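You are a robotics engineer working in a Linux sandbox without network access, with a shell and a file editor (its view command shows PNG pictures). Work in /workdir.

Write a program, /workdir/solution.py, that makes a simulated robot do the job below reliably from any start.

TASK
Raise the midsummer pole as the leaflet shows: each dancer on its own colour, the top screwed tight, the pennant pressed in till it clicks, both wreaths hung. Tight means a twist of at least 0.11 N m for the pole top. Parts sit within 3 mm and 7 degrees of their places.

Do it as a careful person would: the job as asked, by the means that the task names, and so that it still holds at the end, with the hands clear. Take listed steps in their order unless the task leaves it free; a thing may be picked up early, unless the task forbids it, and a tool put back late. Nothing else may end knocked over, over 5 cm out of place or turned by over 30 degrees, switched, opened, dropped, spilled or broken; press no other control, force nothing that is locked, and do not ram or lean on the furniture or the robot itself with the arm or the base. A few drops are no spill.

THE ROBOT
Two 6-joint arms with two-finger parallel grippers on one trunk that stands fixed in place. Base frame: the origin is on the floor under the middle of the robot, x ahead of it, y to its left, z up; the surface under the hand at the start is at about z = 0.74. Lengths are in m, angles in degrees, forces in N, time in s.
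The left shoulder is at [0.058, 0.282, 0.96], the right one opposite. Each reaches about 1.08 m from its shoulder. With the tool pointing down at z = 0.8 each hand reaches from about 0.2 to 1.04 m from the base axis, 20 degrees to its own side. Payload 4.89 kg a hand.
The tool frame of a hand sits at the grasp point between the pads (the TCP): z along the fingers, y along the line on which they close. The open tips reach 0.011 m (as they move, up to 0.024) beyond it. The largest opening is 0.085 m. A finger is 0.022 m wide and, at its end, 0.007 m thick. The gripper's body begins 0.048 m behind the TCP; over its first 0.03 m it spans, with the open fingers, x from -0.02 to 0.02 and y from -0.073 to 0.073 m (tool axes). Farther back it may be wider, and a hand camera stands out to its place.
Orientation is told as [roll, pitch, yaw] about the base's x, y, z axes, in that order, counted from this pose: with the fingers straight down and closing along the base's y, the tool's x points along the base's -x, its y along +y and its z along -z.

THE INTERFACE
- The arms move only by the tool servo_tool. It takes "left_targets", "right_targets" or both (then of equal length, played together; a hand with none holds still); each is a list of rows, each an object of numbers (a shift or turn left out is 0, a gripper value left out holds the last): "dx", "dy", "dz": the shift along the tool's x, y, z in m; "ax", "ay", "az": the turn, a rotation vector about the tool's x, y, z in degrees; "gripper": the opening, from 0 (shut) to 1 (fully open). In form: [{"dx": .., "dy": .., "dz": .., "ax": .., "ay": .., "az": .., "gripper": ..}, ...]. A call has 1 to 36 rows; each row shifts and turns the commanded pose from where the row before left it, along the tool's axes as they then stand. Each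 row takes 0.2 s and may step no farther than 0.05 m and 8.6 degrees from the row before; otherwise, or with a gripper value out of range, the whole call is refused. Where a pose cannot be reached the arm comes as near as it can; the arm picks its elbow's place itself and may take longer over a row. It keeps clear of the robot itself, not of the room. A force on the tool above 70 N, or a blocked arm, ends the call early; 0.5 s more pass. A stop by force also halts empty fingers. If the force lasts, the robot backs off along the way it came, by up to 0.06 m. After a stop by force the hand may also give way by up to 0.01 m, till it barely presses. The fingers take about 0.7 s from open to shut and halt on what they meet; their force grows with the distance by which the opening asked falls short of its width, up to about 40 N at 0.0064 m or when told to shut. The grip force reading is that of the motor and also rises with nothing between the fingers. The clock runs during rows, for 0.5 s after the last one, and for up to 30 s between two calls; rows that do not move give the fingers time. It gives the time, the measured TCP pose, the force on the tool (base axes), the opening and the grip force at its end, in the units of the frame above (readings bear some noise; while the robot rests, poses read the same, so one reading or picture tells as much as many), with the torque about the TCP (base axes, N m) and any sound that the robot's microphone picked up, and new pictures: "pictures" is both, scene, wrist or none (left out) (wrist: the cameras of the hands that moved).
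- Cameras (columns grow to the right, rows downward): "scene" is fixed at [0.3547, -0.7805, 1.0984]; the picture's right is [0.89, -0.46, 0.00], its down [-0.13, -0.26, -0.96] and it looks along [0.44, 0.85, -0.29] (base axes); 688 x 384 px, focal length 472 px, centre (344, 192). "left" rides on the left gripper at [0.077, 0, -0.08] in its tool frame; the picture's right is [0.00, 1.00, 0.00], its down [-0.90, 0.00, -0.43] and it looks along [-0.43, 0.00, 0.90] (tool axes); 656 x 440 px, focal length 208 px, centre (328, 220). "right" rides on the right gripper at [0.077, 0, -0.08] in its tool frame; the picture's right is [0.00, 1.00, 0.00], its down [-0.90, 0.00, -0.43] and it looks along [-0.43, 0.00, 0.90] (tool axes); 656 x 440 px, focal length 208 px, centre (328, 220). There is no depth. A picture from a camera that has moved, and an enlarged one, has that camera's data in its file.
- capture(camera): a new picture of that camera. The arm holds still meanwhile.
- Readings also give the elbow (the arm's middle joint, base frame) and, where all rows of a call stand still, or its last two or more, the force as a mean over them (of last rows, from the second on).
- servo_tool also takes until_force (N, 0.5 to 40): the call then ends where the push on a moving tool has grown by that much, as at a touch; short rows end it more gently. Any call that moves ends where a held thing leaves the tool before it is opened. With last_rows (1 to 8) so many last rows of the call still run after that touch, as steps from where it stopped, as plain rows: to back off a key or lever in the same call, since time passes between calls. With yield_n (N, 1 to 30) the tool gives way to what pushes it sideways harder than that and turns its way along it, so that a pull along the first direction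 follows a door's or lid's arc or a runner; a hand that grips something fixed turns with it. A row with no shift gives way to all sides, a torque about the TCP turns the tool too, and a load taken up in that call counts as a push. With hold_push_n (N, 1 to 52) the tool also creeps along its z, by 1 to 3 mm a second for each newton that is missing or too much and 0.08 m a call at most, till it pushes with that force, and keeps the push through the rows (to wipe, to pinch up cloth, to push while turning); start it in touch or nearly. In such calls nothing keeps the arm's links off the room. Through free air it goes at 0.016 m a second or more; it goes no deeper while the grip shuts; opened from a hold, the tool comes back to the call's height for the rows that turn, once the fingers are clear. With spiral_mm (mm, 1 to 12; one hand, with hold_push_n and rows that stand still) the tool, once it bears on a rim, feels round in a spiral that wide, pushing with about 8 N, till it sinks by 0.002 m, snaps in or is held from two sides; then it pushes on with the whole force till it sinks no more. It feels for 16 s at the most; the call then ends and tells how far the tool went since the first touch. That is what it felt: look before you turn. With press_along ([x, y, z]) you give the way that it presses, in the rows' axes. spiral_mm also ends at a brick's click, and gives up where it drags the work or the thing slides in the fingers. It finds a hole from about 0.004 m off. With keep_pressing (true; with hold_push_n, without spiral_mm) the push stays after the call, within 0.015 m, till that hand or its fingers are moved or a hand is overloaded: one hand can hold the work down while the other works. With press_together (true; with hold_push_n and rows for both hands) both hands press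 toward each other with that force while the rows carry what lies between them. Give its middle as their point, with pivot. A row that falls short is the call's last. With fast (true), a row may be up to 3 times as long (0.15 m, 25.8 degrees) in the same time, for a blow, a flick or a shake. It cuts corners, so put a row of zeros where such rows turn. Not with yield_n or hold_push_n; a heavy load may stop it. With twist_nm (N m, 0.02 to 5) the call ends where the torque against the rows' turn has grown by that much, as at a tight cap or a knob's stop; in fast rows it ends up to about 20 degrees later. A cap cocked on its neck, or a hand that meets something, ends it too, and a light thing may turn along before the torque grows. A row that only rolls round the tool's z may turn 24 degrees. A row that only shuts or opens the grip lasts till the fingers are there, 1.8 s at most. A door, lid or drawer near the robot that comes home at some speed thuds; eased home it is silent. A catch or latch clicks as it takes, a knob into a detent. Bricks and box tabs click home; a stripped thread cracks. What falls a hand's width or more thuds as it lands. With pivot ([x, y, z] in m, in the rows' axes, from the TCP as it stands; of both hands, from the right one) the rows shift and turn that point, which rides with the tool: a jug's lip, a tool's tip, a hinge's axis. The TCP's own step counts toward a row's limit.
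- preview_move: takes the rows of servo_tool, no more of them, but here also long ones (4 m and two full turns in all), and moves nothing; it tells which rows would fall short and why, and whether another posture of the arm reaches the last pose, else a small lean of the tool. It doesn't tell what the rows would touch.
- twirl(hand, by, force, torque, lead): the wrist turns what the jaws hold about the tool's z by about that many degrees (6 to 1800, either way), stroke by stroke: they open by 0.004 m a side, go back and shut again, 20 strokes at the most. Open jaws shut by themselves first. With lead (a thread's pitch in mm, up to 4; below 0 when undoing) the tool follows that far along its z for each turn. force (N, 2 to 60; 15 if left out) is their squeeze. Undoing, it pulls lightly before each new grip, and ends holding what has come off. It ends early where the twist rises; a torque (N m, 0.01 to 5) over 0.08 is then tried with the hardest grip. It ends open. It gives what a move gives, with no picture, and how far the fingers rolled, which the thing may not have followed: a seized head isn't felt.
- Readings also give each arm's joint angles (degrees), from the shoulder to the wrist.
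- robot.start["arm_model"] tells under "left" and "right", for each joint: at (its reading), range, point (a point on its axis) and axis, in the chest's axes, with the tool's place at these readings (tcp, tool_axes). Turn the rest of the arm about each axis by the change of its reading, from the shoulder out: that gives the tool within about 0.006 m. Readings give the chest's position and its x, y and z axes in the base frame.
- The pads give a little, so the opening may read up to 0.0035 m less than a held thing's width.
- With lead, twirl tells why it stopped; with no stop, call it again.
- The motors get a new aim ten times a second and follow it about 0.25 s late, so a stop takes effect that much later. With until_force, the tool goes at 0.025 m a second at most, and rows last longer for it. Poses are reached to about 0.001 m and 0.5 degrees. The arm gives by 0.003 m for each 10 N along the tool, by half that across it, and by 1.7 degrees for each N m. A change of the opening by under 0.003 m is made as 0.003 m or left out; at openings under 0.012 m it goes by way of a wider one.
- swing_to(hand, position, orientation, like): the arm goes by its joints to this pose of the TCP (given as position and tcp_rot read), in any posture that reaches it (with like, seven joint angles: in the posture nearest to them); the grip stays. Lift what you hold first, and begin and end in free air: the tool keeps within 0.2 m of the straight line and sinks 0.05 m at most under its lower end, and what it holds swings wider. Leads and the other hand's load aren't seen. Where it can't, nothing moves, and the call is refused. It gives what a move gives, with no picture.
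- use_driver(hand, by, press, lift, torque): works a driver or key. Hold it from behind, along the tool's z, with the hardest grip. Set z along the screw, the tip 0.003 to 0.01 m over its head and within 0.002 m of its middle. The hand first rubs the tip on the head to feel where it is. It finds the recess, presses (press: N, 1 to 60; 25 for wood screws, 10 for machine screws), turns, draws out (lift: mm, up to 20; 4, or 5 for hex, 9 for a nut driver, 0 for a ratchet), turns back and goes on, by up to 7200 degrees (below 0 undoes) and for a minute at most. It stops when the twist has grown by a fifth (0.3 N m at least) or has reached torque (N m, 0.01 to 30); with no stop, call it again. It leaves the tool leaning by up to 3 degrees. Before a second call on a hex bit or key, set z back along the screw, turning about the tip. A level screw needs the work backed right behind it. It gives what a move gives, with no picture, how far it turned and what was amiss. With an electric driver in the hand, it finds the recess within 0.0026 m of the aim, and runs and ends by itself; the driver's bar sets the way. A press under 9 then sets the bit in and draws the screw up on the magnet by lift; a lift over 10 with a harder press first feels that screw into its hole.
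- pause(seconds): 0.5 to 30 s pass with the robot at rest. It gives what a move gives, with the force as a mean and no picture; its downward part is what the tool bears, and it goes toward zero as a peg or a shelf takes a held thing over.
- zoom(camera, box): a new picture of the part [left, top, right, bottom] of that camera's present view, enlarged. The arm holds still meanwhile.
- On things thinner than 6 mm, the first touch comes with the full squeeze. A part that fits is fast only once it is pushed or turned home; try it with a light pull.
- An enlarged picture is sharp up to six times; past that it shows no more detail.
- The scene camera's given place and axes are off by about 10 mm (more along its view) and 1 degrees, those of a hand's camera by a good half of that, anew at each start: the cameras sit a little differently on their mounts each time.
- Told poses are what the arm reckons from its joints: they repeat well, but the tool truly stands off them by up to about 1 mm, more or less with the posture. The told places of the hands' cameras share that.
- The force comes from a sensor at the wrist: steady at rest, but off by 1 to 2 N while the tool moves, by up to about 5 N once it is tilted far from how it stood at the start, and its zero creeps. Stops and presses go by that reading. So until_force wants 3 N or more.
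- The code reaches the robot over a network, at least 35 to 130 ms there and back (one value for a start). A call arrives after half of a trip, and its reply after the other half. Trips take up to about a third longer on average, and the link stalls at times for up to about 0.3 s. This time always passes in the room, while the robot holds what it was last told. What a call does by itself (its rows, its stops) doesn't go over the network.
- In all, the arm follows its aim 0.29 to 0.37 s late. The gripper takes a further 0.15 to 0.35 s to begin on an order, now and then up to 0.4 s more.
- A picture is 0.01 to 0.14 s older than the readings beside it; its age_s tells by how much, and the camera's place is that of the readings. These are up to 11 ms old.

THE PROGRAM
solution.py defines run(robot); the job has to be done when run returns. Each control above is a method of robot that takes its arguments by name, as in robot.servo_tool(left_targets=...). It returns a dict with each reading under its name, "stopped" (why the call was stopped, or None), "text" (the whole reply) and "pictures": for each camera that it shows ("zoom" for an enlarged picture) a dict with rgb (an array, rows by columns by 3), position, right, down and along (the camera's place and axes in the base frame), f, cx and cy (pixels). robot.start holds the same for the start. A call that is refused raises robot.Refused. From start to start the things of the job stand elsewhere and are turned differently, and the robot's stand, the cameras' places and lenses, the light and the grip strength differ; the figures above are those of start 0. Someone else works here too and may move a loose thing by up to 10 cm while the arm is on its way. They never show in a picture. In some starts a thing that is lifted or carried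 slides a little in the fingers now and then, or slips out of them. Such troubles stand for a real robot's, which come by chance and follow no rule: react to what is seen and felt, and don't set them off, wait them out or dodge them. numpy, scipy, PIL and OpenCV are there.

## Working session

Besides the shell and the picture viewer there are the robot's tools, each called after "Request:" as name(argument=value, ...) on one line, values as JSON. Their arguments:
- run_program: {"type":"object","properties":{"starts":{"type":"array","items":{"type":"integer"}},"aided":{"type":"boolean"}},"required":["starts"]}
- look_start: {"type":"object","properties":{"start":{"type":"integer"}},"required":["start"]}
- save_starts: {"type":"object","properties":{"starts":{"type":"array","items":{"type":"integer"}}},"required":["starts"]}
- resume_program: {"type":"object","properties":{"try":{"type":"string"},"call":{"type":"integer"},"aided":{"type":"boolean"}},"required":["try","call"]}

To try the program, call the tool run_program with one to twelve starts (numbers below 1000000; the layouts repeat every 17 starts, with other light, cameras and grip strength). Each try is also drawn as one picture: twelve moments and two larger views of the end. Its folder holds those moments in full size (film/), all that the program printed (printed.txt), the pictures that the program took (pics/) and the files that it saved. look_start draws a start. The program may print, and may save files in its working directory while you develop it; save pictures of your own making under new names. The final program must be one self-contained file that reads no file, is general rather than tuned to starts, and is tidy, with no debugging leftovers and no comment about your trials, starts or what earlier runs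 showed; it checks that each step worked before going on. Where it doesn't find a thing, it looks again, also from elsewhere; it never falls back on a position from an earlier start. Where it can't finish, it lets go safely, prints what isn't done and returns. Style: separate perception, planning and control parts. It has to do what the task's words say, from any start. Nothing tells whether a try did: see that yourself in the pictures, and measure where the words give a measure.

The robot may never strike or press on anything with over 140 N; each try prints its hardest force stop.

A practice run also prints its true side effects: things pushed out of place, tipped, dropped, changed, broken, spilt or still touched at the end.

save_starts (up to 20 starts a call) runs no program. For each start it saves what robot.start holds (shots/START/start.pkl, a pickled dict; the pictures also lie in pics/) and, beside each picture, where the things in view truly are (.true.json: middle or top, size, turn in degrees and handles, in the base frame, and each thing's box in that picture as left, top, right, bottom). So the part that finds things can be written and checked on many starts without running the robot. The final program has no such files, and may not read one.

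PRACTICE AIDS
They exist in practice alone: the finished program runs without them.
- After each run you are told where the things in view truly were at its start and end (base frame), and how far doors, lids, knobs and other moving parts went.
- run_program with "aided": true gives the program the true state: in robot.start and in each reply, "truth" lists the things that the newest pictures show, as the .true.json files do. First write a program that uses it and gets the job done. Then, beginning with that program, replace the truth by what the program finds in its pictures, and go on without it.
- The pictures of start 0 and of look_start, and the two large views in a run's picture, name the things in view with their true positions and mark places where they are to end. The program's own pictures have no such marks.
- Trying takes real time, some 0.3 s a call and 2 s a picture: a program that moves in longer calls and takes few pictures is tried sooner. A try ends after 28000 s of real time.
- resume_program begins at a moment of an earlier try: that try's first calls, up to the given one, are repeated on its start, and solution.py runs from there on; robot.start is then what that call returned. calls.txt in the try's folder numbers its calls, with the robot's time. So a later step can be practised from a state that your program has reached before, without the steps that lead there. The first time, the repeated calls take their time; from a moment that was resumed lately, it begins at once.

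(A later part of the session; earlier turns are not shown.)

```bash
cd /workdir && cat src/d_vision.py
```

```text
# =============================================================================
# PERCEPTION: pictures, colours, and the fitting of models to pictures
# =============================================================================
# Each paint as (log red/green, log blue/green, log brightness) against the table top, and its spread.
SHADES = np.array([
    [(-0.34, -0.33, -0.62), (0.14, 0.17, 0.55)],    # green
    [(-0.40, -0.29, -0.88), (0.19, 0.20, 0.55)],    # leaf
    [(0.08, -0.15, -0.12), (0.07, 0.12, 0.35)],     # wood
    [(0.18, -0.66, -0.50), (0.16, 0.38, 0.55)],     # brass
    [(-0.20, -0.20, -1.80), (0.35, 0.35, 0.65)],    # dark
    [(0.15, -0.09, -0.08), (0.09, 0.13, 0.35)],     # skin
    [(1.00, -0.03, -0.78), (0.32, 0.25, 0.45)],     # red
    [(-0.44, 0.58, -0.72), (0.27, 0.22, 0.45)],     # blue
    [(0.16, -1.00, -0.32), (0.12, 0.38, 0.38)],     # yellow
    [(0.29, 0.70, -0.68), (0.18, 0.24, 0.45)],      # purple
    [(-0.02, 0.06, 0.03), (0.06, 0.08, 0.34)],      # white
    [(0.32, -0.30, -0.65), (0.14, 0.20, 0.45)],     # brown
    [(-0.10, 0.17, -1.26), (0.16, 0.22, 0.55)],     # slate
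    [(0.00, 0.00, -9.00), (0.10, 0.10, 0.10)],      # hidden
])


def shade_of(rgb):
    """Colours that are already divided by the table's colour, as shades."""
    logs = np.log(np.maximum(rgb, 0) + 0.04)
    bright = np.log(np.maximum(rgb.mean(axis=-1), 0) + 0.04)
    return np.stack([logs[..., 0] - logs[..., 1], logs[..., 2] - logs[..., 1], bright], axis=-1)


def likeness(shade, paint):
    """From 0 to 1: how well a shade goes with a paint (an index, or an array of them)."""
    miss = ((shade - SHADES[paint, 0]) / SHADES[paint, 1]) ** 2
    return np.exp(-0.5 * np.maximum(miss.sum(axis=-1) - 2.0, 0))


def tint_of(rgb):
    """How a colour stands out from the table top and its shadows; strong colours are toned down."""
    tint = shade_of(rgb)
    tint[..., 2] = 0.35 * np.minimum(tint[..., 2] + 0.25, 0)
    return tint / np.sqrt(np.linalg.norm(tint, axis=-1, keepdims=True) + 0.15)


def paint_colours(paints):
    """The colours of paints against the table top; -1 is the table itself."""
    shade = np.where(np.asarray(paints)[..., None] < 0, 0.0, SHADES[paints, 0])
    rgb = np.exp(shade[..., [0, 2, 1]] * [1, 0, 1])
    return np.maximum(rgb / rgb.mean(axis=-1, keepdims=True) * np.exp(shade[..., 2:]) - 0.04, 0)


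def exposure(rgb):
    """How bright the table top comes out in a picture that is divided by its usual colour."""
    shade = shade_of(rgb[::6, ::6])
    plain = (np.abs(shade[..., 0]) < 0.08) & (np.abs(shade[..., 1]) < 0.1) & (shade[..., 2] > -0.7)
    return float(np.clip(np.exp(np.median(shade[plain][:, 2])), 0.7, 1.4)) if plain.mean() > 0.1 else 1.0


class View:
    """A picture with the pose of the camera that took it."""

    def __init__(self, picture, camera, table_colour):
        self.rgb = np.asarray(picture["rgb"], np.float32)[..., :3] / np.asarray(table_colour, np.float32)
        self.rgb /= exposure(self.rgb)
        self.f = picture["f"]
        self.middle = np.array([picture["cx"], picture["cy"]])
        self.size = np.array(self.rgb.shape[1::-1])
        self.camera = camera
        self.tool = None            # the pose of the hand that bears the camera
        self.in_hand = []           # (model, pose) of its fingers and of what they hold
        self.screens = []           # (model, pose) of all things that may hide what is sought
        self.blurred, self.tints, self.explained = {}, None, 0

    @property
    def eye(self):
        return self.camera[:3, 3]

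    def project(self, points):
        """Pixels and depths of points in the base frame."""
        local = (np.asarray(points) - self.eye) @ self.camera[:3, :3]
        return self.f * local[..., :2] / np.maximum(local[..., 2:], 1e-3) + self.middle, local[..., 2]

    def rays(self, pixels):
        flat = (np.asarray(pixels, float) - self.middle) / self.f
        return np.concatenate([flat, np.ones_like(flat[..., :1])], axis=-1) @ self.camera[:3, :3].T

    def on_level(self, pixels, height):
        """Where the rays through pixels meet a level plane."""
        rays = self.rays(pixels)
        return self.eye + rays * ((height - self.eye[2]) / np.minimum(rays[..., 2:], -1e-3))

    def within(self, pixels, margin=1.0):
        return ((pixels > margin) & (pixels < self.size - margin)).all(axis=-1)

    def colours(self, pixels, blur=0.0):
        blur = round(blur * 2) / 2
        if blur not in self.blurred:
            self.blurred[blur] = cv2.GaussianBlur(self.rgb, (0, 0), blur) if blur else self.rgb
        image = self.blurred[blur]
        spot = np.clip(pixels - 0.5, 0, self.size - 1.001)
        col, row = spot[..., 0].astype(int), spot[..., 1].astype(int)
        u, v = (spot[..., 0] - col)[..., None], (spot[..., 1] - row)[..., None]
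        return ((image[row, col] * (1 - u) + image[row, col + 1] * u) * (1 - v)
                + (image[row + 1, col] * (1 - u) + image[row + 1, col + 1] * u) * v)


def cast(view, things, pixels):
    """Depth and paint of the nearest of the posed models at each pixel (inf and -1 where there is none)."""
    depths, paints = np.full(len(pixels), np.inf), np.full(len(pixels), -1)
    for model, frame in things:
        spots, depth = view.project(apply(frame, model.points))
        if not len(pixels) or (spots.min(axis=0) > pixels.max(axis=0)).any() or (spots.max(axis=0) < pixels.min(axis=0)).any():
            continue
        facing = ((apply(inverse(frame), view.eye) - model.middles) * model.normals).sum(axis=1) > 0
        shown = np.flatnonzero(facing & (depth[model.faces] > 0.004).all(axis=1))
        corners = spots[model.faces[shown]]
        low, high = corners.min(axis=1), corners.max(axis=1)
        u, v = pixels[:, :1], pixels[:, 1:]
        pixel, face = np.nonzero((u >= low[:, 0]) & (u <= high[:, 0]) & (v >= low[:, 1]) & (v <= high[:, 1]))
        to = corners[face] - pixels[pixel, None]
        ahead, behind = np.roll(to, -1, axis=1), np.roll(to, 1, axis=1)
        shares = ahead[..., 0] * behind[..., 1] - ahead[..., 1] * behind[..., 0]
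        total = shares.sum(axis=1, keepdims=True)
        shares = shares / np.where(np.abs(total) < 1e-9, np.nan, total)
        hit = (shares >= -1e-6).all(axis=1)
        pixel, face = pixel[hit], shown[face[hit]]
        found = 1 / (shares[hit] / depth[model.faces[face]]).sum(axis=1)
        nearer = np.flatnonzero(found < depths[pixel])
        nearer = nearer[np.argsort(-found[nearer])]
        depths[pixel[nearer]], paints[pixel[nearer]] = found[nearer], model.paints[face[nearer]]
    return depths, paints


def outline(view, model, frame, count=260):
    """Visible points on the model's outlines and colour borders.

    Gives the points (model frame), their pixels, the outward normals there and the paints within and without."""
    facing = ((apply(inverse(frame), view.eye) - model.middles) * model.normals).sum(axis=1) > 0
    one, other = model.edge_faces.T
    border = facing[one] & facing[other] & ((model.paints[one] != model.paints[other]) | (one == other))
    edges = np.flatnonzero((facing[one] != facing[other]) | border)
    ends = model.points[model.edges[edges]]
    spots, _ = view.project(apply(frame, ends))
    along = spots[:, 1] - spots[:, 0]
    lengths = np.linalg.norm(along, axis=1) * view.within(spots, -0.5 * view.size.max()).any(axis=1) + 1e-9
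    count = int(np.clip(lengths.sum() / 2, 1, count))
    marks = (np.arange(count) + 0.5) / count * lengths.sum()
    which = np.searchsorted(np.cumsum(lengths), marks)
    share = 1 - (np.cumsum(lengths)[which] - marks) / lengths[which]
    points = ends[which, 0] + share[:, None] * (ends[which, 1] - ends[which, 0])
    pixels, depths = view.project(apply(frame, points))
    normals = along[which, ::-1] * [1, -1] / lengths[which, None]
    step = 0.00035 * view.f / np.maximum(depths, 0.01)[:, None] * normals
    hits, paints = cast(view, [(model, frame)], np.vstack([pixels - step, pixels + step]))
    hits, paints = hits.reshape(2, -1), paints.reshape(2, -1)
    flip = np.abs(hits[1] - depths) < np.abs(hits[0] - depths)
    normals[flip] *= -1
    inner, outer = np.where(flip, paints[::-1], paints)
    good = (inner != outer) & (inner >= 0) & (hits.min(axis=0) > depths - 0.004) & view.within(pixels, 3)
    good &= (inner != PAINT["hidden"]) & (outer != PAINT["hidden"]) & (depths > 0.02)
    if view.screens:
        around = np.vstack([pixels + 0.0015 * view.f / np.maximum(depths, 0.01)[:, None] * way
                            for way in ((1, 0), (-1, 0), (0, 1), (0, -1))])
        good &= cast(view, view.screens, around)[0].reshape(4, -1).min(axis=0) > depths + 0.004
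    return points[good], pixels[good], normals[good], inner[good], outer[good]


def find_edges(view, pixels, normals, inner, outer, reach):
    """Seeks, along each normal, the step between the two paints. Gives offsets (px) and their merits."""
    stride = max(0.5, reach / 12)
    side = 5 if stride < 0.75 else 3
    count = int(np.ceil(reach / stride)) + side
    offsets = np.arange(-count, count + 1) * stride
    spots = pixels[:, None] + offsets[None, :, None] * normals[:, None]
    tangents = (normals[:, ::-1] * [1, -1])[:, None] * max(1.0, stride)
    profile = sum(view.colours(spots + way * tangents, 0.5 * stride if stride > 1 else 0) for way in (-1, 0, 1)) / 3
    windows = np.lib.stride_tricks.sliding_window_view(profile, 2 * side + 1, axis=1)
    before, after = windows[..., :side // 2 + 1].mean(axis=-1), windows[..., -(side // 2 + 1):].mean(axis=-1)
    shade_in, shade_out = shade_of(before), shade_of(after)
    contrast = np.linalg.norm((shade_in - shade_out) * [2.5, 2.5, 1.0], axis=-1)
    across = unit_rows(before - after)
    slope = ((windows[..., side - 1] - windows[..., side + 1]) * across).sum(axis=-1)
    merit = likeness(shade_in, inner[:, None]) * (1.3 - likeness(shade_out, inner[:, None]))
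    merit *= np.where(outer[:, None] < 0, 1.0, likeness(shade_out, outer[:, None]))
    merit *= contrast / (contrast + 0.35) * view.within(spots[:, side:-side])
    centres = offsets[side:-side]
    sharp = np.sqrt(np.clip(slope / np.maximum(np.linalg.norm(before - after, axis=-1), 0.08), 0, 1))
    best = np.argmax(merit * sharp * np.exp(-0.5 * (centres / reach) ** 2), axis=1)
    rows = np.arange(len(best))
    fall = -np.diff(np.einsum("nck,nc->nk", windows[rows, best], across[rows, best]), axis=1)
    fall = np.maximum(fall - 0.3 * fall.max(axis=1, keepdims=True), 0) + 1e-9
    fine = (fall * (np.arange(2 * side) - side + 0.5)).sum(axis=1) / fall.sum(axis=1) * stride
    return centres[best] + fine, merit[rows, best]


def unit_rows(vectors):
    return vectors / np.maximum(np.linalg.norm(vectors, axis=-1, keepdims=True), 1e-9)


def match(view, model, frame, reach):
    """Model points, the edge pixels found for them within reach (m), normals and merits."""
    points, pixels, normals, inner, outer = outline(view, model, frame)
    if not len(points):
        return points, pixels, normals, np.zeros(0)
    scale = view.f / max(view.project(apply(frame, points))[1].mean(), 0.02)
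    offsets, merits = find_edges(view, pixels, normals, inner, outer, max(1.5, reach * scale))
    return points, pixels + offsets[:, None] * normals, normals, np.where(merits > 0.08, merits, 0)


class Fit:
    """A model's pose, the share of its outline that was found in place, and how much the pictures resemble it."""

    def __init__(self, frame, support, score):
        self.frame, self.support, self.score = frame, support, score


def fit(views, model, frame, spread, reaches=(0.006, 0.003, 0.0015, 0.0008, 0.0005), axes=np.eye(3), pivot=None,
        spin=0.0):
    """Fits the model's pose to the views.

    spread says how far the pose may be off: three shifts (m) and three turns (degrees) along axes, about pivot.
    spin is a further turn about the model's own z."""
    pivot = apply(frame, model.centre) if pivot is None else pivot
    spread = np.maximum(np.r_[spread[:3], np.radians(spread[3:]), np.radians(spin)], 1e-7)
    change, now, support = np.zeros(7), frame, 0.0
    for reach in reaches:
        matches = [(view, *match(view, model, now, reach)) for view in views]
        if sum(np.count_nonzero(found[-1]) for found in matches) < 8:
            return Fit(now, 0.0, 0.0)
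        for _ in range(4):
            slopes, misses, merits, slack = [], [], [], []
            for view, points, edges, normals, merit in matches:
                world = apply(now, points)
                pixels, depths = view.project(world)
                pull = np.c_[normals, -(normals * (pixels - view.middle)).sum(axis=1) / view.f] @ view.camera[:3, :3].T
                slopes.append(np.c_[pull @ axes, np.cross(world - pivot - axes @ change[:3], pull) @ axes,
                                    np.cross(world - now[:3, 3], pull) @ now[:3, 2]])
                misses.append(((edges - pixels) * normals).sum(axis=1) * depths / view.f)
                merits.append(merit)
                slack.append(np.maximum(0.4 * reach, 0.5 * depths / view.f))
            slopes, misses, merits, slack = map(np.concatenate, (slopes, misses, merits, slack))
            weights = merits / (1 + (misses / slack) ** 2) ** 2 / (2 * slack) ** 2
            normal = slopes.T @ (slopes * weights[:, None]) + np.diag(spread ** -2)
            change += np.linalg.solve(normal, slopes.T @ (weights * misses) - change / spread ** 2)
            now = shifted(turned(frame, turn(np.degrees(axes @ change[3:6])), pivot), axes @ change[:3])
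            now = now @ pose(rot=turn(Z, np.degrees(change[6])))
        support = np.mean((merits > 0) & (np.abs(misses) < np.maximum(1.6 * slack, 0.0004)))
    return Fit(now, float(support), resemblance(views, model, now))


def resemblance(views, model, frame):
    """Up to 1: how well the model explains what stands out from the known things; nan if it is out of sight."""
    agree = total = seen = 0.0
    for view in views:
        pixels, depths = view.project(apply(frame, model.points))
        if depths.min() < 0.02:
            continue
        scale = view.f / depths.mean()
        low, high = np.clip([pixels.min(axis=0) - 0.005 * scale, pixels.max(axis=0) + 0.005 * scale], 0, view.size)
        step = max(0.001 * scale, 1.0, np.sqrt(np.prod(high - low) / 4000))
        grid = np.stack(np.meshgrid(*(np.arange(a, b, step) for a, b in zip(low, high))), axis=-1)
        if min(grid.shape[:2]) < 4:
            continue
        depth, paint, other_depth, other_paint = (out.reshape(grid.shape[:2]) for things in ([(model, frame)], view.screens)
                                                  for out in cast(view, things, grid.reshape(-1, 2)))
        shows = depth < other_depth + 0.001
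        shows &= np.isfinite(depth)
        both = np.where(shows, paint, other_paint)
        margin = np.ones((2 * int(0.003 * scale / step + 1) + 1,) * 2)
        used = (cv2.dilate(shows.astype(np.uint8), margin) > 0) & (shows | ~np.isfinite(depth))
        used &= cv2.dilate((both == PAINT["hidden"]).astype(np.uint8), np.ones((3, 3))) == 0
        drawn, known = (tint_of(cv2.GaussianBlur(paint_colours(paints), (0, 0), max(0.7, 1.2 / step)))
                        for paints in (both, np.where(shows & (other_paint == PAINT["hidden"]), -1, other_paint)))
        drawn, shown = (drawn - known)[used], (tint_of(view.colours(grid, min(0.6 * step, 4))) - known)[used]
        area = (step / scale) ** 2
        agree += 2 * area * (drawn * shown).sum()
        total += area * (drawn ** 2 + shown ** 2).sum()
        seen = max(seen, area * (used & shows).sum())
    return agree / total if seen > 0.04 * model.areas.sum() else np.nan


def blank_known(view):
    """Works out the view's tints, and blanks them where they are those of the known things."""
    if view.tints is None:
        view.tints = tint_of(cv2.GaussianBlur(view.rgb, (0, 0), 0.7))
    for model, frame in view.screens[view.explained:]:
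        pixels = view.project(apply(frame, model.points))[0]
        low, high = np.clip([pixels.min(axis=0) - 3, pixels.max(axis=0) + 3], 0, view.size).astype(int)
        if (high - low).min() > 3:
            grid = np.stack(np.meshgrid(*(np.arange(a, b, 2) + 1.0 for a, b in zip(low, high))), axis=-1)
            paints = np.concatenate([cast(view, [(model, frame)], part)[1] for part in
                                     np.array_split(grid.reshape(-1, 2), grid.size // 8000 + 1)]).reshape(grid.shape[:2])
            tints = view.tints[low[1]:high[1], low[0]:high[0]]
            for paint in np.unique(paints[paints >= 0]):
                where = cv2.dilate(np.kron(paints == paint, np.ones((2, 2))).astype(np.uint8), np.ones((5, 5))) > 0
                alike = tints @ unit(tint_of(paint_colours(paint))) > 0.8 * np.linalg.norm(tints, axis=-1)
                tints[where[:len(tints), :tints.shape[1]] & (alike | (paint == PAINT["hidden"]))] = 0
    view.explained = len(view.screens)


def probes(model, rest, count):
    """A few spots of each paint of a resting model, and some just off its surface: points, normals, paints."""
    points, normals = apply(rest, model.spots), model.normals[model.spot_faces] @ rest[:3, :3].T
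    paints = model.paints[model.spot_faces]
    usable = (normals[:, 2] > -0.4) & (paints != PAINT["hidden"])
    weights = np.cumsum(usable / np.sqrt(np.bincount(paints)[paints]))
    on = np.searchsorted(weights, (np.arange(count) + 0.5) / count * weights[-1])
    beside = points + 0.004 * normals
    off = np.flatnonzero(usable & (normals[:, 2] < 0.7) & (cKDTree(points).query(beside)[0] > 0.0035))
    off = off[np.linspace(0, len(off) - 1, min(count // 2, len(off))).astype(int)]
    return np.r_[points[on], beside[off]], normals[np.r_[on, off]], np.r_[paints[on], np.full(len(off), -1)]


def agreement(view, points, normals, paints, places, yaws):
    """A quick resemblance, from probes alone, for many places and yaws at once."""
    turns = Rotation.from_euler("z", yaws[:, None], degrees=True).as_matrix()
    pixels = view.project(places[:, None] + points @ turns.transpose(0, 2, 1))[0]
    facing = np.einsum("nk,nkd->nd", unit_rows(view.eye - places - points.mean(axis=0) * Z), turns) @ normals.T
    weights = np.maximum(np.where(paints < 0, 1.5 - 3 * np.abs(facing), facing), 0)
    col, row = np.moveaxis(np.clip(pixels, 0, view.size - 1).astype(int), -1, 0)
    shown, drawn = view.tints[row, col] * view.within(pixels)[..., None], tint_of(paint_colours(paints))
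    agree = np.einsum("nk,nkd,kd->n", weights, shown, drawn)
    return 2 * agree / (np.einsum("nk,nkd,nkd->n", weights, shown, shown) + weights @ (drawn ** 2).sum(axis=1) + 1e-6)


def best_by_cell(places, scores, cell, each, count):
    """Indices of the best scores, with only so many from each cell of the table."""
    cells = np.round(places[:, :2] / cell) @ [1, 1e4]
    order = np.lexsort((-scores, cells))
    order = order[np.arange(len(order)) - np.searchsorted(cells[order], cells[order]) < each]
    return order[np.argsort(-scores[order])[:count]]


def proposals(view, model, rest, key, allowed, grain):
    """Poses, with their quick scores, that put a spot of the key paint on a pixel of about that colour."""
    keyed = np.flatnonzero(model.paints[model.spot_faces] == PAINT[key])
    points = apply(rest, model.spots[keyed])
    anchor = points[np.argmax(model.normals[model.spot_faces[keyed]] @ rest[2, :3] + 20 * points[:, 2])]
    sought = tint_of(paint_colours(PAINT[key]))
    along = view.tints @ unit(sought)
    like = (along > 0.45 * norm(sought)) & (along > 0.85 * np.linalg.norm(view.tints, axis=-1))
    ground = view.on_level(np.argwhere(like)[:, ::-1] + 0.5, anchor[2])
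    ground = ground[np.unique(np.round(ground[:, :2] / grain) @ [1, 1e4], return_index=True)[1]]
    ground = ground[allowed(ground)]
    if not len(ground):
        return []
    steps = int(np.clip(1.2 * np.pi * np.linalg.norm(apply(rest, model.points)[:, :2], axis=1).max() / grain, 8, 90))
    circle = np.arange(steps) * 360 / steps
    places = (ground[:, None] - np.array([turn(Z, yaw) @ anchor for yaw in circle])).reshape(-1, 3)
    yaws = np.tile(circle, len(ground))
    for count, each, keep in ((20, 60, 2500), (160, 2, 40)):
        probed = probes(model, rest, count)
        scores = np.concatenate([agreement(view, *probed, places[at:at + 5000], yaws[at:at + 5000])
                                 for at in range(0, len(places), 5000)])
        best = best_by_cell(places, scores, 5 * grain, each, keep)
        places, yaws, scores = places[best], yaws[best], scores[best]
    return [(score, pose(place, turn(Z, yaw)) @ rest) for score, place, yaw in zip(scores, places, yaws)]


def distinct(model, entries, spacing, count):
    """The best of the (score, pose) entries, leaving out those that are close to a better one."""
    kept, marks = [], np.zeros((0, 8, 3))
    for score, frame in sorted(entries, key=lambda entry: -entry[0]):
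        mark = apply(frame, model.spots[::len(model.spots) // 8][:8])
        if len(kept) < count and (np.linalg.norm(marks - mark, axis=-1).max(axis=-1) > spacing).all():
            kept.append((score, frame))
            marks = np.vstack([marks, mark[None]])
    return kept


def search(views, model, rests, key, allowed, grain=0.003):
    """The likeliest poses, best first, of a model that rests in one of the given ways and may be turned at will."""
    for view in views:
        blank_known(view)
    entries = [entry for view, rest in itertools.product(views, rests)
               for entry in proposals(view, model, rest, key, allowed, grain)]
    entries = distinct(model, entries, grain, 400)
    places = np.array([apply(frame, model.centre) for _, frame in entries]).reshape(-1, 3)
    chosen = best_by_cell(places, np.array([score for score, _ in entries]), 15 * grain, 4, 30)
    entries = [(np.nan_to_num(resemblance(views, model, entries[index][1])), entries[index][1]) for index in chosen]
    return distinct(model, entries, 4 * grain, 8)
```

```bash
cd /workdir && cat src/e_plan.py
```

```text
# =============================================================================
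# PLANNING: what the arms reach, where they pass freely, how each part is carried
# =============================================================================
SIDES = {"left": 1, "right": -1}
UPPER_ARM, FOREARM, WRIST_ASIDE, WRIST, HAND = 0.425, 0.392, 0.134, 0.1, 0.242
JOINT_RANGES = np.array([(-110, 110), (-60, 105), (14, 150), (-55, 265), (-62, 62), (-171, 171)])
LINK_RADII = np.array([0.06, 0.06, 0.058, 0.05])        # with a margin
CORNERS = np.array(list(itertools.product((0, 1), repeat=3)))
OPEN = 0.085
ROOMY, TIGHT = 0.009, 0.0008                            # clearance on the way, and at the work itself

Carry = namedtuple("Carry", "cost side grip goal spare")    # spare: how much wider than the part the fingers open


def other_side(side):
    return "left" if side == "right" else "right"


def shoulder(side):
    return np.array([0.06, 0.42 * SIDES[side], 0.96])


def joints_for(side, tool):
    """The joint angles for a tool pose, or None if it is out of easy reach."""
    along = tool[:3, 2]
    wrist = tool[:3, 3] - HAND * along - shoulder(side)
    if norm(wrist[:2]) < 0.2:
        return None
    swing = heading(wrist) + np.degrees(np.arcsin(SIDES[side] * WRIST_ASIDE / norm(wrist[:2])))
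    ahead, aside = level(swing), level(swing + 90)
    cock, lean = np.arcsin(np.clip(along @ aside, -1, 1)), np.arctan2(along @ ahead, -along[2])
    out, up = wrist @ ahead - WRIST * np.cos(lean), wrist[2] - WRIST * np.sin(lean)
    bend = np.arccos(np.clip((out ** 2 + up ** 2 - UPPER_ARM ** 2 - FOREARM ** 2) / (2 * UPPER_ARM * FOREARM), -1, 1))
    lift = np.arctan2(out, up) - np.arctan2(FOREARM * np.sin(bend), UPPER_ARM + FOREARM * np.cos(bend))
    link = np.cos(lean) * ahead + np.sin(lean) * Z
    roll = np.arctan2(link @ tool[:3, 1], -link @ tool[:3, 0])
    joints = np.r_[swing, np.degrees([lift, bend, lift + bend + lean, cock, roll])]
    return joints if ((joints > JOINT_RANGES[:, 0]) & (joints < JOINT_RANGES[:, 1])).all() else None


def arm_at(side, joints):
    """The tool's pose at these joint angles, and the two ends of each link near it."""
    swing, lift, bend, pitch, cock, roll = joints
    plane = turn(Z, swing)
    elbow = shoulder(side) + UPPER_ARM * plane @ turn(Y, lift)[:, 2]
    knuckle = elbow + FOREARM * plane @ turn(Y, lift + bend)[:, 2]
    wrist_axes = plane @ turn(Y, lift + bend - pitch)
    link, inward = wrist_axes[:, 0], -SIDES[side] * plane[:, 1]
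    bracket = knuckle + WRIST_ASIDE * inward
    wrist = bracket + WRIST * link
    rot = wrist_axes @ turn(X, cock) @ DOWN @ turn(Z, roll)
    links = [(elbow, knuckle), (knuckle - 0.02 * inward, bracket), (bracket - 0.01 * link, wrist),
             (wrist - 0.015 * rot[:, 2], wrist + 0.09 * rot[:, 2])]
    return pose(wrist + HAND * rot[:, 2], rot), np.array(links)


def hand_boxes(width):
    """The half of the hand on the tool's +y side, as (low corner, high corner) of boxes."""
    half, tip = width / 2, tip_reach(width)
    return np.array([
        [(-0.011, half, tip - 0.037), (0.011, half + 0.007, tip)],
        [(-0.011, half, tip - 0.037), (0.011, half + 0.0135, tip - 0.005)],
        [(-0.018, half, tip - 0.050), (0.018, half + 0.024, tip - 0.030)],
        [(-0.020, half, -0.062), (0.020, half + 0.034, tip - 0.038)],
        [(-0.021, 0, -0.100), (0.021, 0.076, -0.052)],
        [(-0.040, 0, -0.150), (0.040, 0.042, -0.075)],
        [(0.030, 0, -0.128), (0.101, 0.026, -0.079)],
        [(-0.059, 0, -0.124), (0.0, 0.021, -0.082)]])


def box_points(boxes):
    """The corners of each box of the hand, and of its mirror image."""
    points = (boxes[:, :1] + CORNERS * (boxes[:, 1:] - boxes[:, :1])).reshape(-1, 3)
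    return np.vstack([points, points * (1, -1, 1)])


def parked(side):
    return pose((0.55, 0.42 * SIDES[side], 1.12), tool_axes(0, 10))


class Scene:
    """Where the things are believed to be."""

    def __init__(self):
        self.frames = {}
        self.fitted = []            # the parts that sit in their places
        self.stays = {side: parked(side) for side in SIDES}     # where each hand is while the other works
        self.table, self.edge = 0.74, 0.6
        self.rooms = {}

    def forget(self, name):
        self.frames.pop(name, None)
        self.fitted = [other for other in self.fitted if other != name]

    def others(self, *names):
        return [(PARTS[name].model, frame) for name, frame in self.frames.items() if name not in names]

    def room(self, side, *left_out):
        """The free space for that arm; it is worked out anew only when something has changed."""
        frames = [frame for _, frame in self.others(*left_out)] + [self.stays[other_side(side)]]
        key = side, self.table, np.round(frames, 4).tobytes()
        if key not in self.rooms:
            if len(self.rooms) > 40:
                self.rooms.clear()
            self.rooms[key] = Room(self, side, left_out)
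        return self.rooms[key]

    def seats(self, name):
        """The poses in which a part sits in its place, and the direction in which it goes there."""
        part = PARTS[name]
        parent = self.frames[part.parent]
        if name == "pennant":
            parent = pose(parent[:3, 3], axes_from(parent[:3, 2], self.frames["foot"][:3, 1]))
        if name in WREATHS and parent[1, 0] * SIDES[name.split()[0]] < 0:
            parent = parent @ pose(rot=turn(Z, 180))
        return [parent @ part.seat @ twin for twin in part.twins], -parent[:3, 0 if name in WREATHS else 2]

    def copy(self):
        scene = Scene()
        vars(scene).update(vars(self), frames=dict(self.frames), fitted=list(self.fitted), stays=dict(self.stays))
        return scene

    def before(self, name):
        """The scene as it will be when it is this part's turn."""
        scene = self.copy()
        for earlier in ORDER[:ORDER.index(name)] * (name not in DANCERS):
            if earlier not in scene.fitted:
                scene.frames[earlier] = scene.seats(earlier)[0][0]
                scene.fitted.append(earlier)
        return scene

    def move_foot(self, frame):
        """Puts the foot there, with all that sits on it."""
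        change = frame @ inverse(self.frames["foot"])
        for name in ["foot"] + self.fitted:
            self.frames[name] = change @ self.frames[name]


class Room:
    """The free space for one arm, with some things left out of account."""

    def __init__(self, scene, side, left_out):
        self.side, self.table, self.edge = side, scene.table, scene.edge
        clouds = [(apply(frame, model.cloud), model.grain) for model, frame in scene.others(*left_out)]
        tool = scene.stays[other_side(side)]
        clouds.append((apply(tool, box_points(hand_boxes(0.02))), 0.012))
        joints = joints_for(other_side(side), tool)
        if joints is not None:
            clouds += [(np.linspace(*ends, 8), 0.05) for ends in arm_at(other_side(side), joints)[1]]
        self.tree = cKDTree(np.vstack([points for points, _ in clouds]))
        self.points = np.ascontiguousarray(self.tree.data.T, np.float32)
        self.radii = np.concatenate([np.full(len(points), radius, np.float32) for points, radius in clouds])
        self.costs = {}

    def ball_gap(self, middles, radius):
        distances, nearest = self.tree.query(middles, distance_upper_bound=np.max(radius) + 0.06)
        return (distances - radius - self.radii[nearest % len(self.radii)]).min()

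    def gaps(self, joints, width, load=None):
        """How far arm, hand and load (points in the tool's frame) stay from the things, and from the table."""
        tool, links = arm_at(self.side, joints)
        boxes = hand_boxes(width)
        local = np.float32(tool[:3, :3].T) @ (self.points - np.float32(tool[:3, 3:]))
        local[1] = np.abs(local[1])
        near = np.flatnonzero((local[1] < 0.095) & (np.abs(local[0] - 0.02) < 0.1) & (np.abs(local[2] + 0.06) < 0.11))
        local, (low, high) = local[:, None, near], np.float32(boxes.transpose(1, 2, 0)[..., None])
        outside = np.maximum(np.maximum(low - local, local - high), 0) ** 2
        things = (np.sqrt((outside[0] + outside[1] + outside[2]).min(axis=0)) - self.radii[near]).min(initial=0.02)
        balls = np.vstack([links[0, 0] + np.arange(0.3, 1, 0.1)[:, None] * (links[0, 1] - links[0, 0]),
                           *(links[1:, 0] + share * (links[1:, 1] - links[1:, 0]) for share in (0, 0.25, 0.5, 0.75, 1))])
        radii = np.r_[np.full(7, LINK_RADII[0]), np.tile(LINK_RADII[1:], 5)]
        things = min(things, self.ball_gap(balls, radii))
        over = np.maximum([self.edge - balls[:, 0], balls[:, 2] - self.table], 0)
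        table = min((np.hypot(*over) - radii).min(), apply(tool, box_points(boxes))[:, 2].min() - self.table)
        if load is not None:
            load = apply(tool, load)
            things, table = min(things, self.ball_gap(load, 0.002)), min(table, load[:, 2].min() - self.table)
        return things, table

    def cost(self, tool, width):
        """How unwelcome a pose is for work: inf if it is out of reach or touches something."""
        if tool[2, 2] > 0.2 or tool[2, 3] < self.table:
            return np.inf
        key = (np.round(tool[:3], 4) + 0.0).tobytes(), width
        if key not in self.costs:
            joints = joints_for(self.side, tool)
            things, table = (0, 0) if joints is None else self.gaps(joints, width)
            self.costs[key] = np.inf
            if min(things, table) > TIGHT:
                slack = np.minimum(joints - JOINT_RANGES[:, 0], JOINT_RANGES[:, 1] - joints)
                self.costs[key] = (4 * max(0, 1 - things / 0.012) ** 2 + 2 * (np.maximum(0, 1 - slack / 18) ** 2).sum()
                                   + abs(joints[5]) / 300)
        return self.costs[key]

    def cost_along(self, tool, shift, width):
        """The worst cost on a straight move from that pose."""
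        worst = 0.0
        for share in (0, 1, 0.3, 0.6):
            worst = max(worst, self.cost(shifted(tool, share * shift), width)) if worst < np.inf else worst
        return worst

    def reachable(self, tool):
        """Joint angles for the pose, drawn toward the shoulder as far as need be."""
        inward = unit((shoulder(self.side) - tool[:3, 3]) * (1, 1, 0))
        options = (joints_for(self.side, shifted(tool, pull * inward)) for pull in np.arange(0, 0.3, 0.02))
        return next((joints for joints in options if joints is not None), None)

    def leg(self, start, end, width, load, margin):
        """Joint angles, closely spaced, that take the TCP about straight from start to end; None if that is not free."""
        knots = [start, end]
        for _ in range(2):
            for index in range(len(knots) - 1, 0, -1):
                middle = (knots[index - 1] + knots[index]) / 2
                places = [arm_at(self.side, joints)[0][:3, 3] for joints in knots[index - 1:index + 1]]
                better = joints_for(self.side, pose(np.mean(places, axis=0), arm_at(self.side, middle)[0][:3, :3]))
                knots.insert(index, middle if better is None or np.abs(better - middle).max() > 30 else better)
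                if min(self.gaps(knots[index], width, load)) < margin:
                    return None
        moved, turning = gap(arm_at(self.side, start)[0], arm_at(self.side, end)[0])
        count = int(max(moved + 0.002 * turning, 0.002 * abs(end[5] - start[5])) / 0.045) + 1
        way = [a + (b - a) * step / count for a, b in zip(knots, knots[1:]) for step in range(1, count + 1)]
        return way if all(min(self.gaps(joints, width, load)) > margin for joints in way) else None

    def route(self, start, goal, width, load=None, floor=0.058):
        """A low, free way between two poses, as a few legs, each a list of poses; None if there is none."""
        ends = self.reachable(start), joints_for(self.side, goal)
        if ends[0] is None or ends[1] is None:
            return None
        margin = min(ROOMY, *(min(self.gaps(joints, width, load)) - MM for joints in ends))

        @functools.lru_cache(None)
        def way_out(end, height, step):
            tool = (start, goal)[end]
            via = self.reachable(shifted(tool, np.r_[step, max(height - tool[2, 3], 0)]))
            return None if via is None else self.leg(ends[end], via, width, load, margin)

        def effort(option):
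            nearest = min(start[0, 3] + option[1][0], goal[0, 3] + option[2][0])
            off_table = load is not None and nearest < self.edge + 0.05
            return option[0] + norm(option[1]) + norm(option[2]) + 0.3 * off_table

        def ways_across(first, last):
            """Straight over; or first, while turning, to a corner that lies beside the last pose."""
            yield [self.leg(first, last, width, load, margin)]
            here, there = (arm_at(self.side, joints)[0] for joints in (first, last))
            corner = self.reachable(shifted(there, 0.9 * (here[1, 3] - there[1, 3]) * Y))
            final = None if corner is None else self.leg(corner, last, width, load, margin)
            yield [final and self.leg(first, corner, width, load, margin), final]

        low, high = sorted(tool[2, 3] + max(0, floor - self.gaps(joints, width, load)[1])
                           for tool, joints in zip((start, goal), ends))
        heights = [low, (low + high) / 2] + [high + rise for rise in (0, 0.02, 0.045, 0.08, 0.12, 0.17, 0.23, 0.3)]
        steps = [(0, 0), (-0.04, 0), (-0.16, 0)] + [tuple(0.07 * level(angle)[:2]) for angle in range(0, 360, 45)]
        for height, first, last in sorted(itertools.product(heights, steps, steps), key=effort):
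            out, back = way_out(0, height, first), way_out(1, height, last)
            for across in ways_across(out[-1], back[-1]) if out and back else ():
                if all(across):
                    return [[arm_at(self.side, joints)[0] for joints in leg]
                            for leg in (out, *across, back[-2::-1] + [ends[1]])]
        return None


def stand_off(name, grip):
    """How far the hand must draw back for its fingers to be well clear of the part."""
    behind = tip_reach(grip.width) - apply(inverse(grip.tool), PARTS[name].model.points)[:, 2]
    return float(np.clip(behind.max() + 0.014, 0.05, 0.085))


def lift_for(name):
    return PARTS[name].entry + 0.016 if name in ("pole", "pennant", "crossbar") else 0.03


def taking_cost(room, name, frame, grip, lift=0.0):
    """The cost of taking a part by that grip, and the spare opening with which to come."""
    tool = frame @ grip.tool
    cost = room.cost_along(tool, lift * Z, grip.width)
    if cost == np.inf:
        return cost, 0.0
    back = -stand_off(name, grip) * tool[:3, 2]
    return min((max(cost, room.cost_along(tool, back, min(grip.width + spare, OPEN))) + extra, spare)
               for spare, extra in ((0.016, 0), (0.008, 0.7)))


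def putting_cost(room, name, goal, way, grip):
    tool = goal @ grip.tool
    cost = room.cost_along(tool, -(PARTS[name].entry + 0.025) * way, grip.width)
    if cost == np.inf:
        return cost
    return max(cost, room.cost_along(tool, -stand_off(name, grip) * tool[:3, 2], min(grip.width + 0.008, OPEN)))


def best_carry(scene, name, frame, goals, limit):
    """The best way to take a part from frame, in a single grip, to one of the goals (None: to its seat)."""
    part, seated, best = PARTS[name], goals is None, None
    goals, way = scene.seats(name) if seated else (goals, -Z)
    grips = part.grips if seated else part.grips + part.spare_grips
    for side in SIDES:
        taking, putting = scene.room(side, name), scene.room(side, name, part.parent if seated else name)
        across = max(0.0, -2.0 * SIDES[side] * (frame[1, 3] + goals[0][1, 3]))
        for grip in sorted(grips, key=lambda grip: grip.cost):
            if grip.cost + across >= limit:
                break
            cost, spare = taking_cost(taking, name, frame, grip, lift_for(name))
            for goal in goals:
                if grip.cost + across + cost < limit:
                    total = (grip.cost + across + cost + putting_cost(putting, name, goal, way, grip)
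                             + gap(frame, goal)[1] / 400)
                    if total < limit:
                        best, limit = Carry(total, side, grip, goal, spare), total
    return best


def carry_home(scene, name, frame=None, limit=12.0):
    """The best way to take a part to its place in a single grip, when its turn has come."""
    scene = scene.before(name)
    frame = scene.frames[name] if frame is None else frame
    return best_carry(scene, name, frame, None, limit)


def free_spots(scene, name, site):
    """Places on the table, well clear of all else and of the foot's site, the handiest first."""
    taken = cKDTree(np.vstack([apply(frame, model.cloud)[:, :2] for model, frame in scene.others(name)]))
    spots = np.array(list(itertools.product(scene.edge + np.arange(0.08, 0.27, 0.03), np.arange(-0.3, 0.4, 0.03))))
    free = np.minimum(taken.query(spots)[0], np.linalg.norm(spots - site[:2], axis=1) - 0.11) - PARTS[name].model.radius
    merit = 8 * np.minimum(free, 0.05) - np.abs(spots[:, 0] - site[0]) - 0.7 * np.abs(spots[:, 1] - site[1])
    merit -= 0.3 * np.linalg.norm(spots - scene.frames[name][:2, 3], axis=1)
    kept = []
    for index in np.argsort(-merit):
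        if free[index] > 0.015 and all(norm(spots[index] - spot[:2]) > 0.07 for spot in kept):
            kept.append(np.r_[spots[index], scene.table])
    return kept


def carry_aside(scene, name, site=None):
    """A way to set a part down where it is easily taken on to its place, or, given a site, off the foot's way."""
    part, frame = PARTS[name], scene.frames[name]
    best = None
    if name in ("pole", "pennant") and frame[2, 2] > 0.9:
        return None
    for rank, spot in enumerate(free_spots(scene, name, scene.frames["foot"][:3, 3] if site is None else site)[:6]):
        choices = [[pose(spot) @ resting(part.model) @ twin for twin in part.twins]] * part.round
        if frame[2, 2] < 0.9 or not part.round:
            choices += [[pose(spot) @ spin @ resting(part.model, frame[:3, :3])] for spin in spins(12)]
        for goals in choices:
            limit = (best.cost if best else 16.0) - 0.5 * rank
            first = best_carry(scene, name, frame, goals, limit)
            then = first and (carry_home(scene, name, first.goal, limit - first.cost) if site is None else first)
            if then:
                best = first._replace(cost=first.cost + then.cost + 0.5 * rank)
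    return best


def site_cost(scene, frame):
    """How ill a pose of the foot suits the work: the hands must reach over it, with the crossbar facing them."""
    place = frame[:3, 3]
    near, far = sorted(SIDES, key=lambda side: norm(shoulder(side) - scene.frames["rack"][:3, 3]))
    reach = max(norm((place - shoulder(near))[:2]) - 0.78, norm((place - shoulder(far))[:2]) - 0.83)
    askew = abs(wrap(heading(frame[:3, 0]) - 90, 180))
    if reach > 0.035 or askew > 31 or not 0.105 < place[0] - scene.edge < 0.19:
        return np.inf
    return (max(reach, 0) / 0.03) ** 2 + (askew / 30) ** 2 + (max(0, scene.edge + 0.125 - place[0]) / 0.025) ** 2


def plan_site(scene):
    """Where to slide the foot, and the loose parts that are in the way of that."""
    frame, options = scene.frames["foot"], []
    clouds = {name: apply(there, PARTS[name].model.cloud)[::4, :2] for name, there in scene.frames.items()
              if name not in ["foot"] + scene.fitted}
    yaws = sorted(heading(frame[:3, 0]) + wrap(yaw - heading(frame[:3, 0]), 180) for yaw in range(60, 121, 10))
    for x, y in itertools.product(scene.edge + np.arange(0.11, 0.19, 0.01), np.arange(-0.2, 0.2, 0.01)):
        sites = [pose((x, y, frame[2, 3]), turn(Z, yaw)) for yaw in yaws]
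        cost, site = min(((site_cost(scene, site) + gap(frame, site)[1] / 90, site) for site in sites),
                         key=lambda option: option[0])
        if cost < np.inf:
            way = cKDTree(np.linspace(frame[:2, 3], (x, y), 12))
            blockers = [name for name, cloud in clouds.items() if way.query(cloud)[0].min() < 0.075 + 0.008]
            for name, cloud in clouds.items():
                wanted = 0.09 if name in FIXTURES else 0.03
                cost += 2 * np.clip(1 - (np.linalg.norm(cloud - (x, y), axis=1).min() - 0.075) / wanted, 0, 1) ** 2
            if not set(blockers) & {*FIXTURES, "pole", "pennant"}:
                options.append((cost + 6 * gap(frame, site)[0] + 3 * len(blockers), site, blockers))
    best = np.inf, None, []
    for cost, site, blockers in sorted(options, key=lambda option: option[0])[:60]:
        if cost < best[0]:
            then = scene.copy()
            then.move_foot(site)
            for name in {"pole", "pennant"} - set(scene.fitted):
                cost += max(0, (carry_home(then, name, limit=7) or [20])[0] - 3.3)
            best = min(best, (cost, site, blockers), key=lambda option: option[0])
    return best[1:]


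def best_slide(scene, site):
    """The best hand and grip with which to slide the foot to the site: by two free pegs, or by the pole."""
    frame, options = scene.frames["foot"], []
    name, grips = ("pole", POLE_HOLDS) if "pole" in scene.fitted else ("foot", PARTS["foot"].grips)
    for side in SIDES:
        room = scene.room(side, "foot", name)
        for grip in grips:
            cost, spare = taking_cost(room, name, scene.frames[name], grip)
            tool, joints = inverse(frame) @ scene.frames[name] @ grip.tool, []
            if cost < np.inf:
                way = [between(frame, site, share) @ tool for share in np.linspace(0, 1, 8)]
                cost += max(room.cost(step, min(grip.width + spare, OPEN)) for step in way)
                joints = [joints_for(side, step) for step in way]
            if cost < np.inf and np.abs(np.diff(joints, axis=0)).max() < 90:
                options.append(Carry(cost + grip.cost, side, grip, site, spare))
    return min(options, key=lambda carry: carry.cost, default=None)


def rolled(side, tool, roll):
    """The pose turned about its own z, so that the last joint stands at that angle; None if it is out of reach."""
    joints = joints_for(side, tool)
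    joints = joints_for(side, tool @ pose(rot=turn(Z, 90))) if joints is None else joints
    return None if joints is None else arm_at(side, np.r_[joints[:5], roll])[0]


def best_screwing(scene):
    """The best hold on the pole that leaves the other hand free to turn the top; None if there is none."""
    tool, options = scene.frames["top"] @ SCREW_GRIP.tool, []
    for side in SIDES:
        room = scene.room(other_side(side), "pole")
        holds = [(*taking_cost(room, "pole", scene.frames["pole"], grip), grip) for grip in POLE_HOLDS]
        turning = [rolled(side, tool, roll) for roll in range(-150, 151, 30)]
        for cost, spare, grip in sorted(holds, key=lambda hold: hold[0] + hold[2].cost)[:4]:
            if cost < np.inf and turning[0] is not None:
                then = scene.copy()
                then.stays[other_side(side)] = scene.frames["pole"] @ grip.tool
                free = then.room(side, "top", "pole", "crossbar")
                cost += grip.cost + max(free.cost_along(step, stand_off("top", SCREW_GRIP) * Z, 0.034) for step in turning)
                options.append(Carry(cost, other_side(side), grip, scene.frames["pole"], spare))
    return min((carry for carry in options if carry.cost < np.inf), key=lambda carry: carry.cost, default=None)


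def viewpoint(point, yaw, lean, roll, distance):
    """A tool pose that shows the point clear of the fingers, looking along that yaw and lean, rolled about the ray."""
    ray = turn(Z, yaw) @ turn(Y, -lean) @ -Z
    rot = turn(ray, roll) @ tool_axes(yaw, lean - 13)
    return pose(point - distance * ray - rot @ CAMERA[:3, 3], rot)


def calibration_poses(scene, side, count=7):
    """Free poses that show the foot from directions as different as may be, in the order of the wrist's roll."""
    point, room, options = scene.frames["foot"][:3, 3], scene.room(side), []
    for yaw, lean, roll in itertools.product((0, 35, -35), (5, 18, 30, 42), range(-135, 136, 45)):
        tools = (viewpoint(point, heading(point - shoulder(side)) + yaw, lean, roll, distance)
                 for distance in np.arange(0.31, 0.5, 0.02))
        options += itertools.islice((tool for tool in tools if room.cost(shifted(tool, -0.01 * Z), OPEN) < 1.2), 1)
    chosen = options[:1]
    while len(chosen) < min(count, len(options)):
        chosen.append(max(options, key=lambda tool: min(gap(tool, other)[1] + 2 * angle_between(tool[2, :3], other[2, :3])
                                                        for other in chosen)))
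    return sorted(chosen, key=lambda tool: joints_for(side, tool)[5])
```

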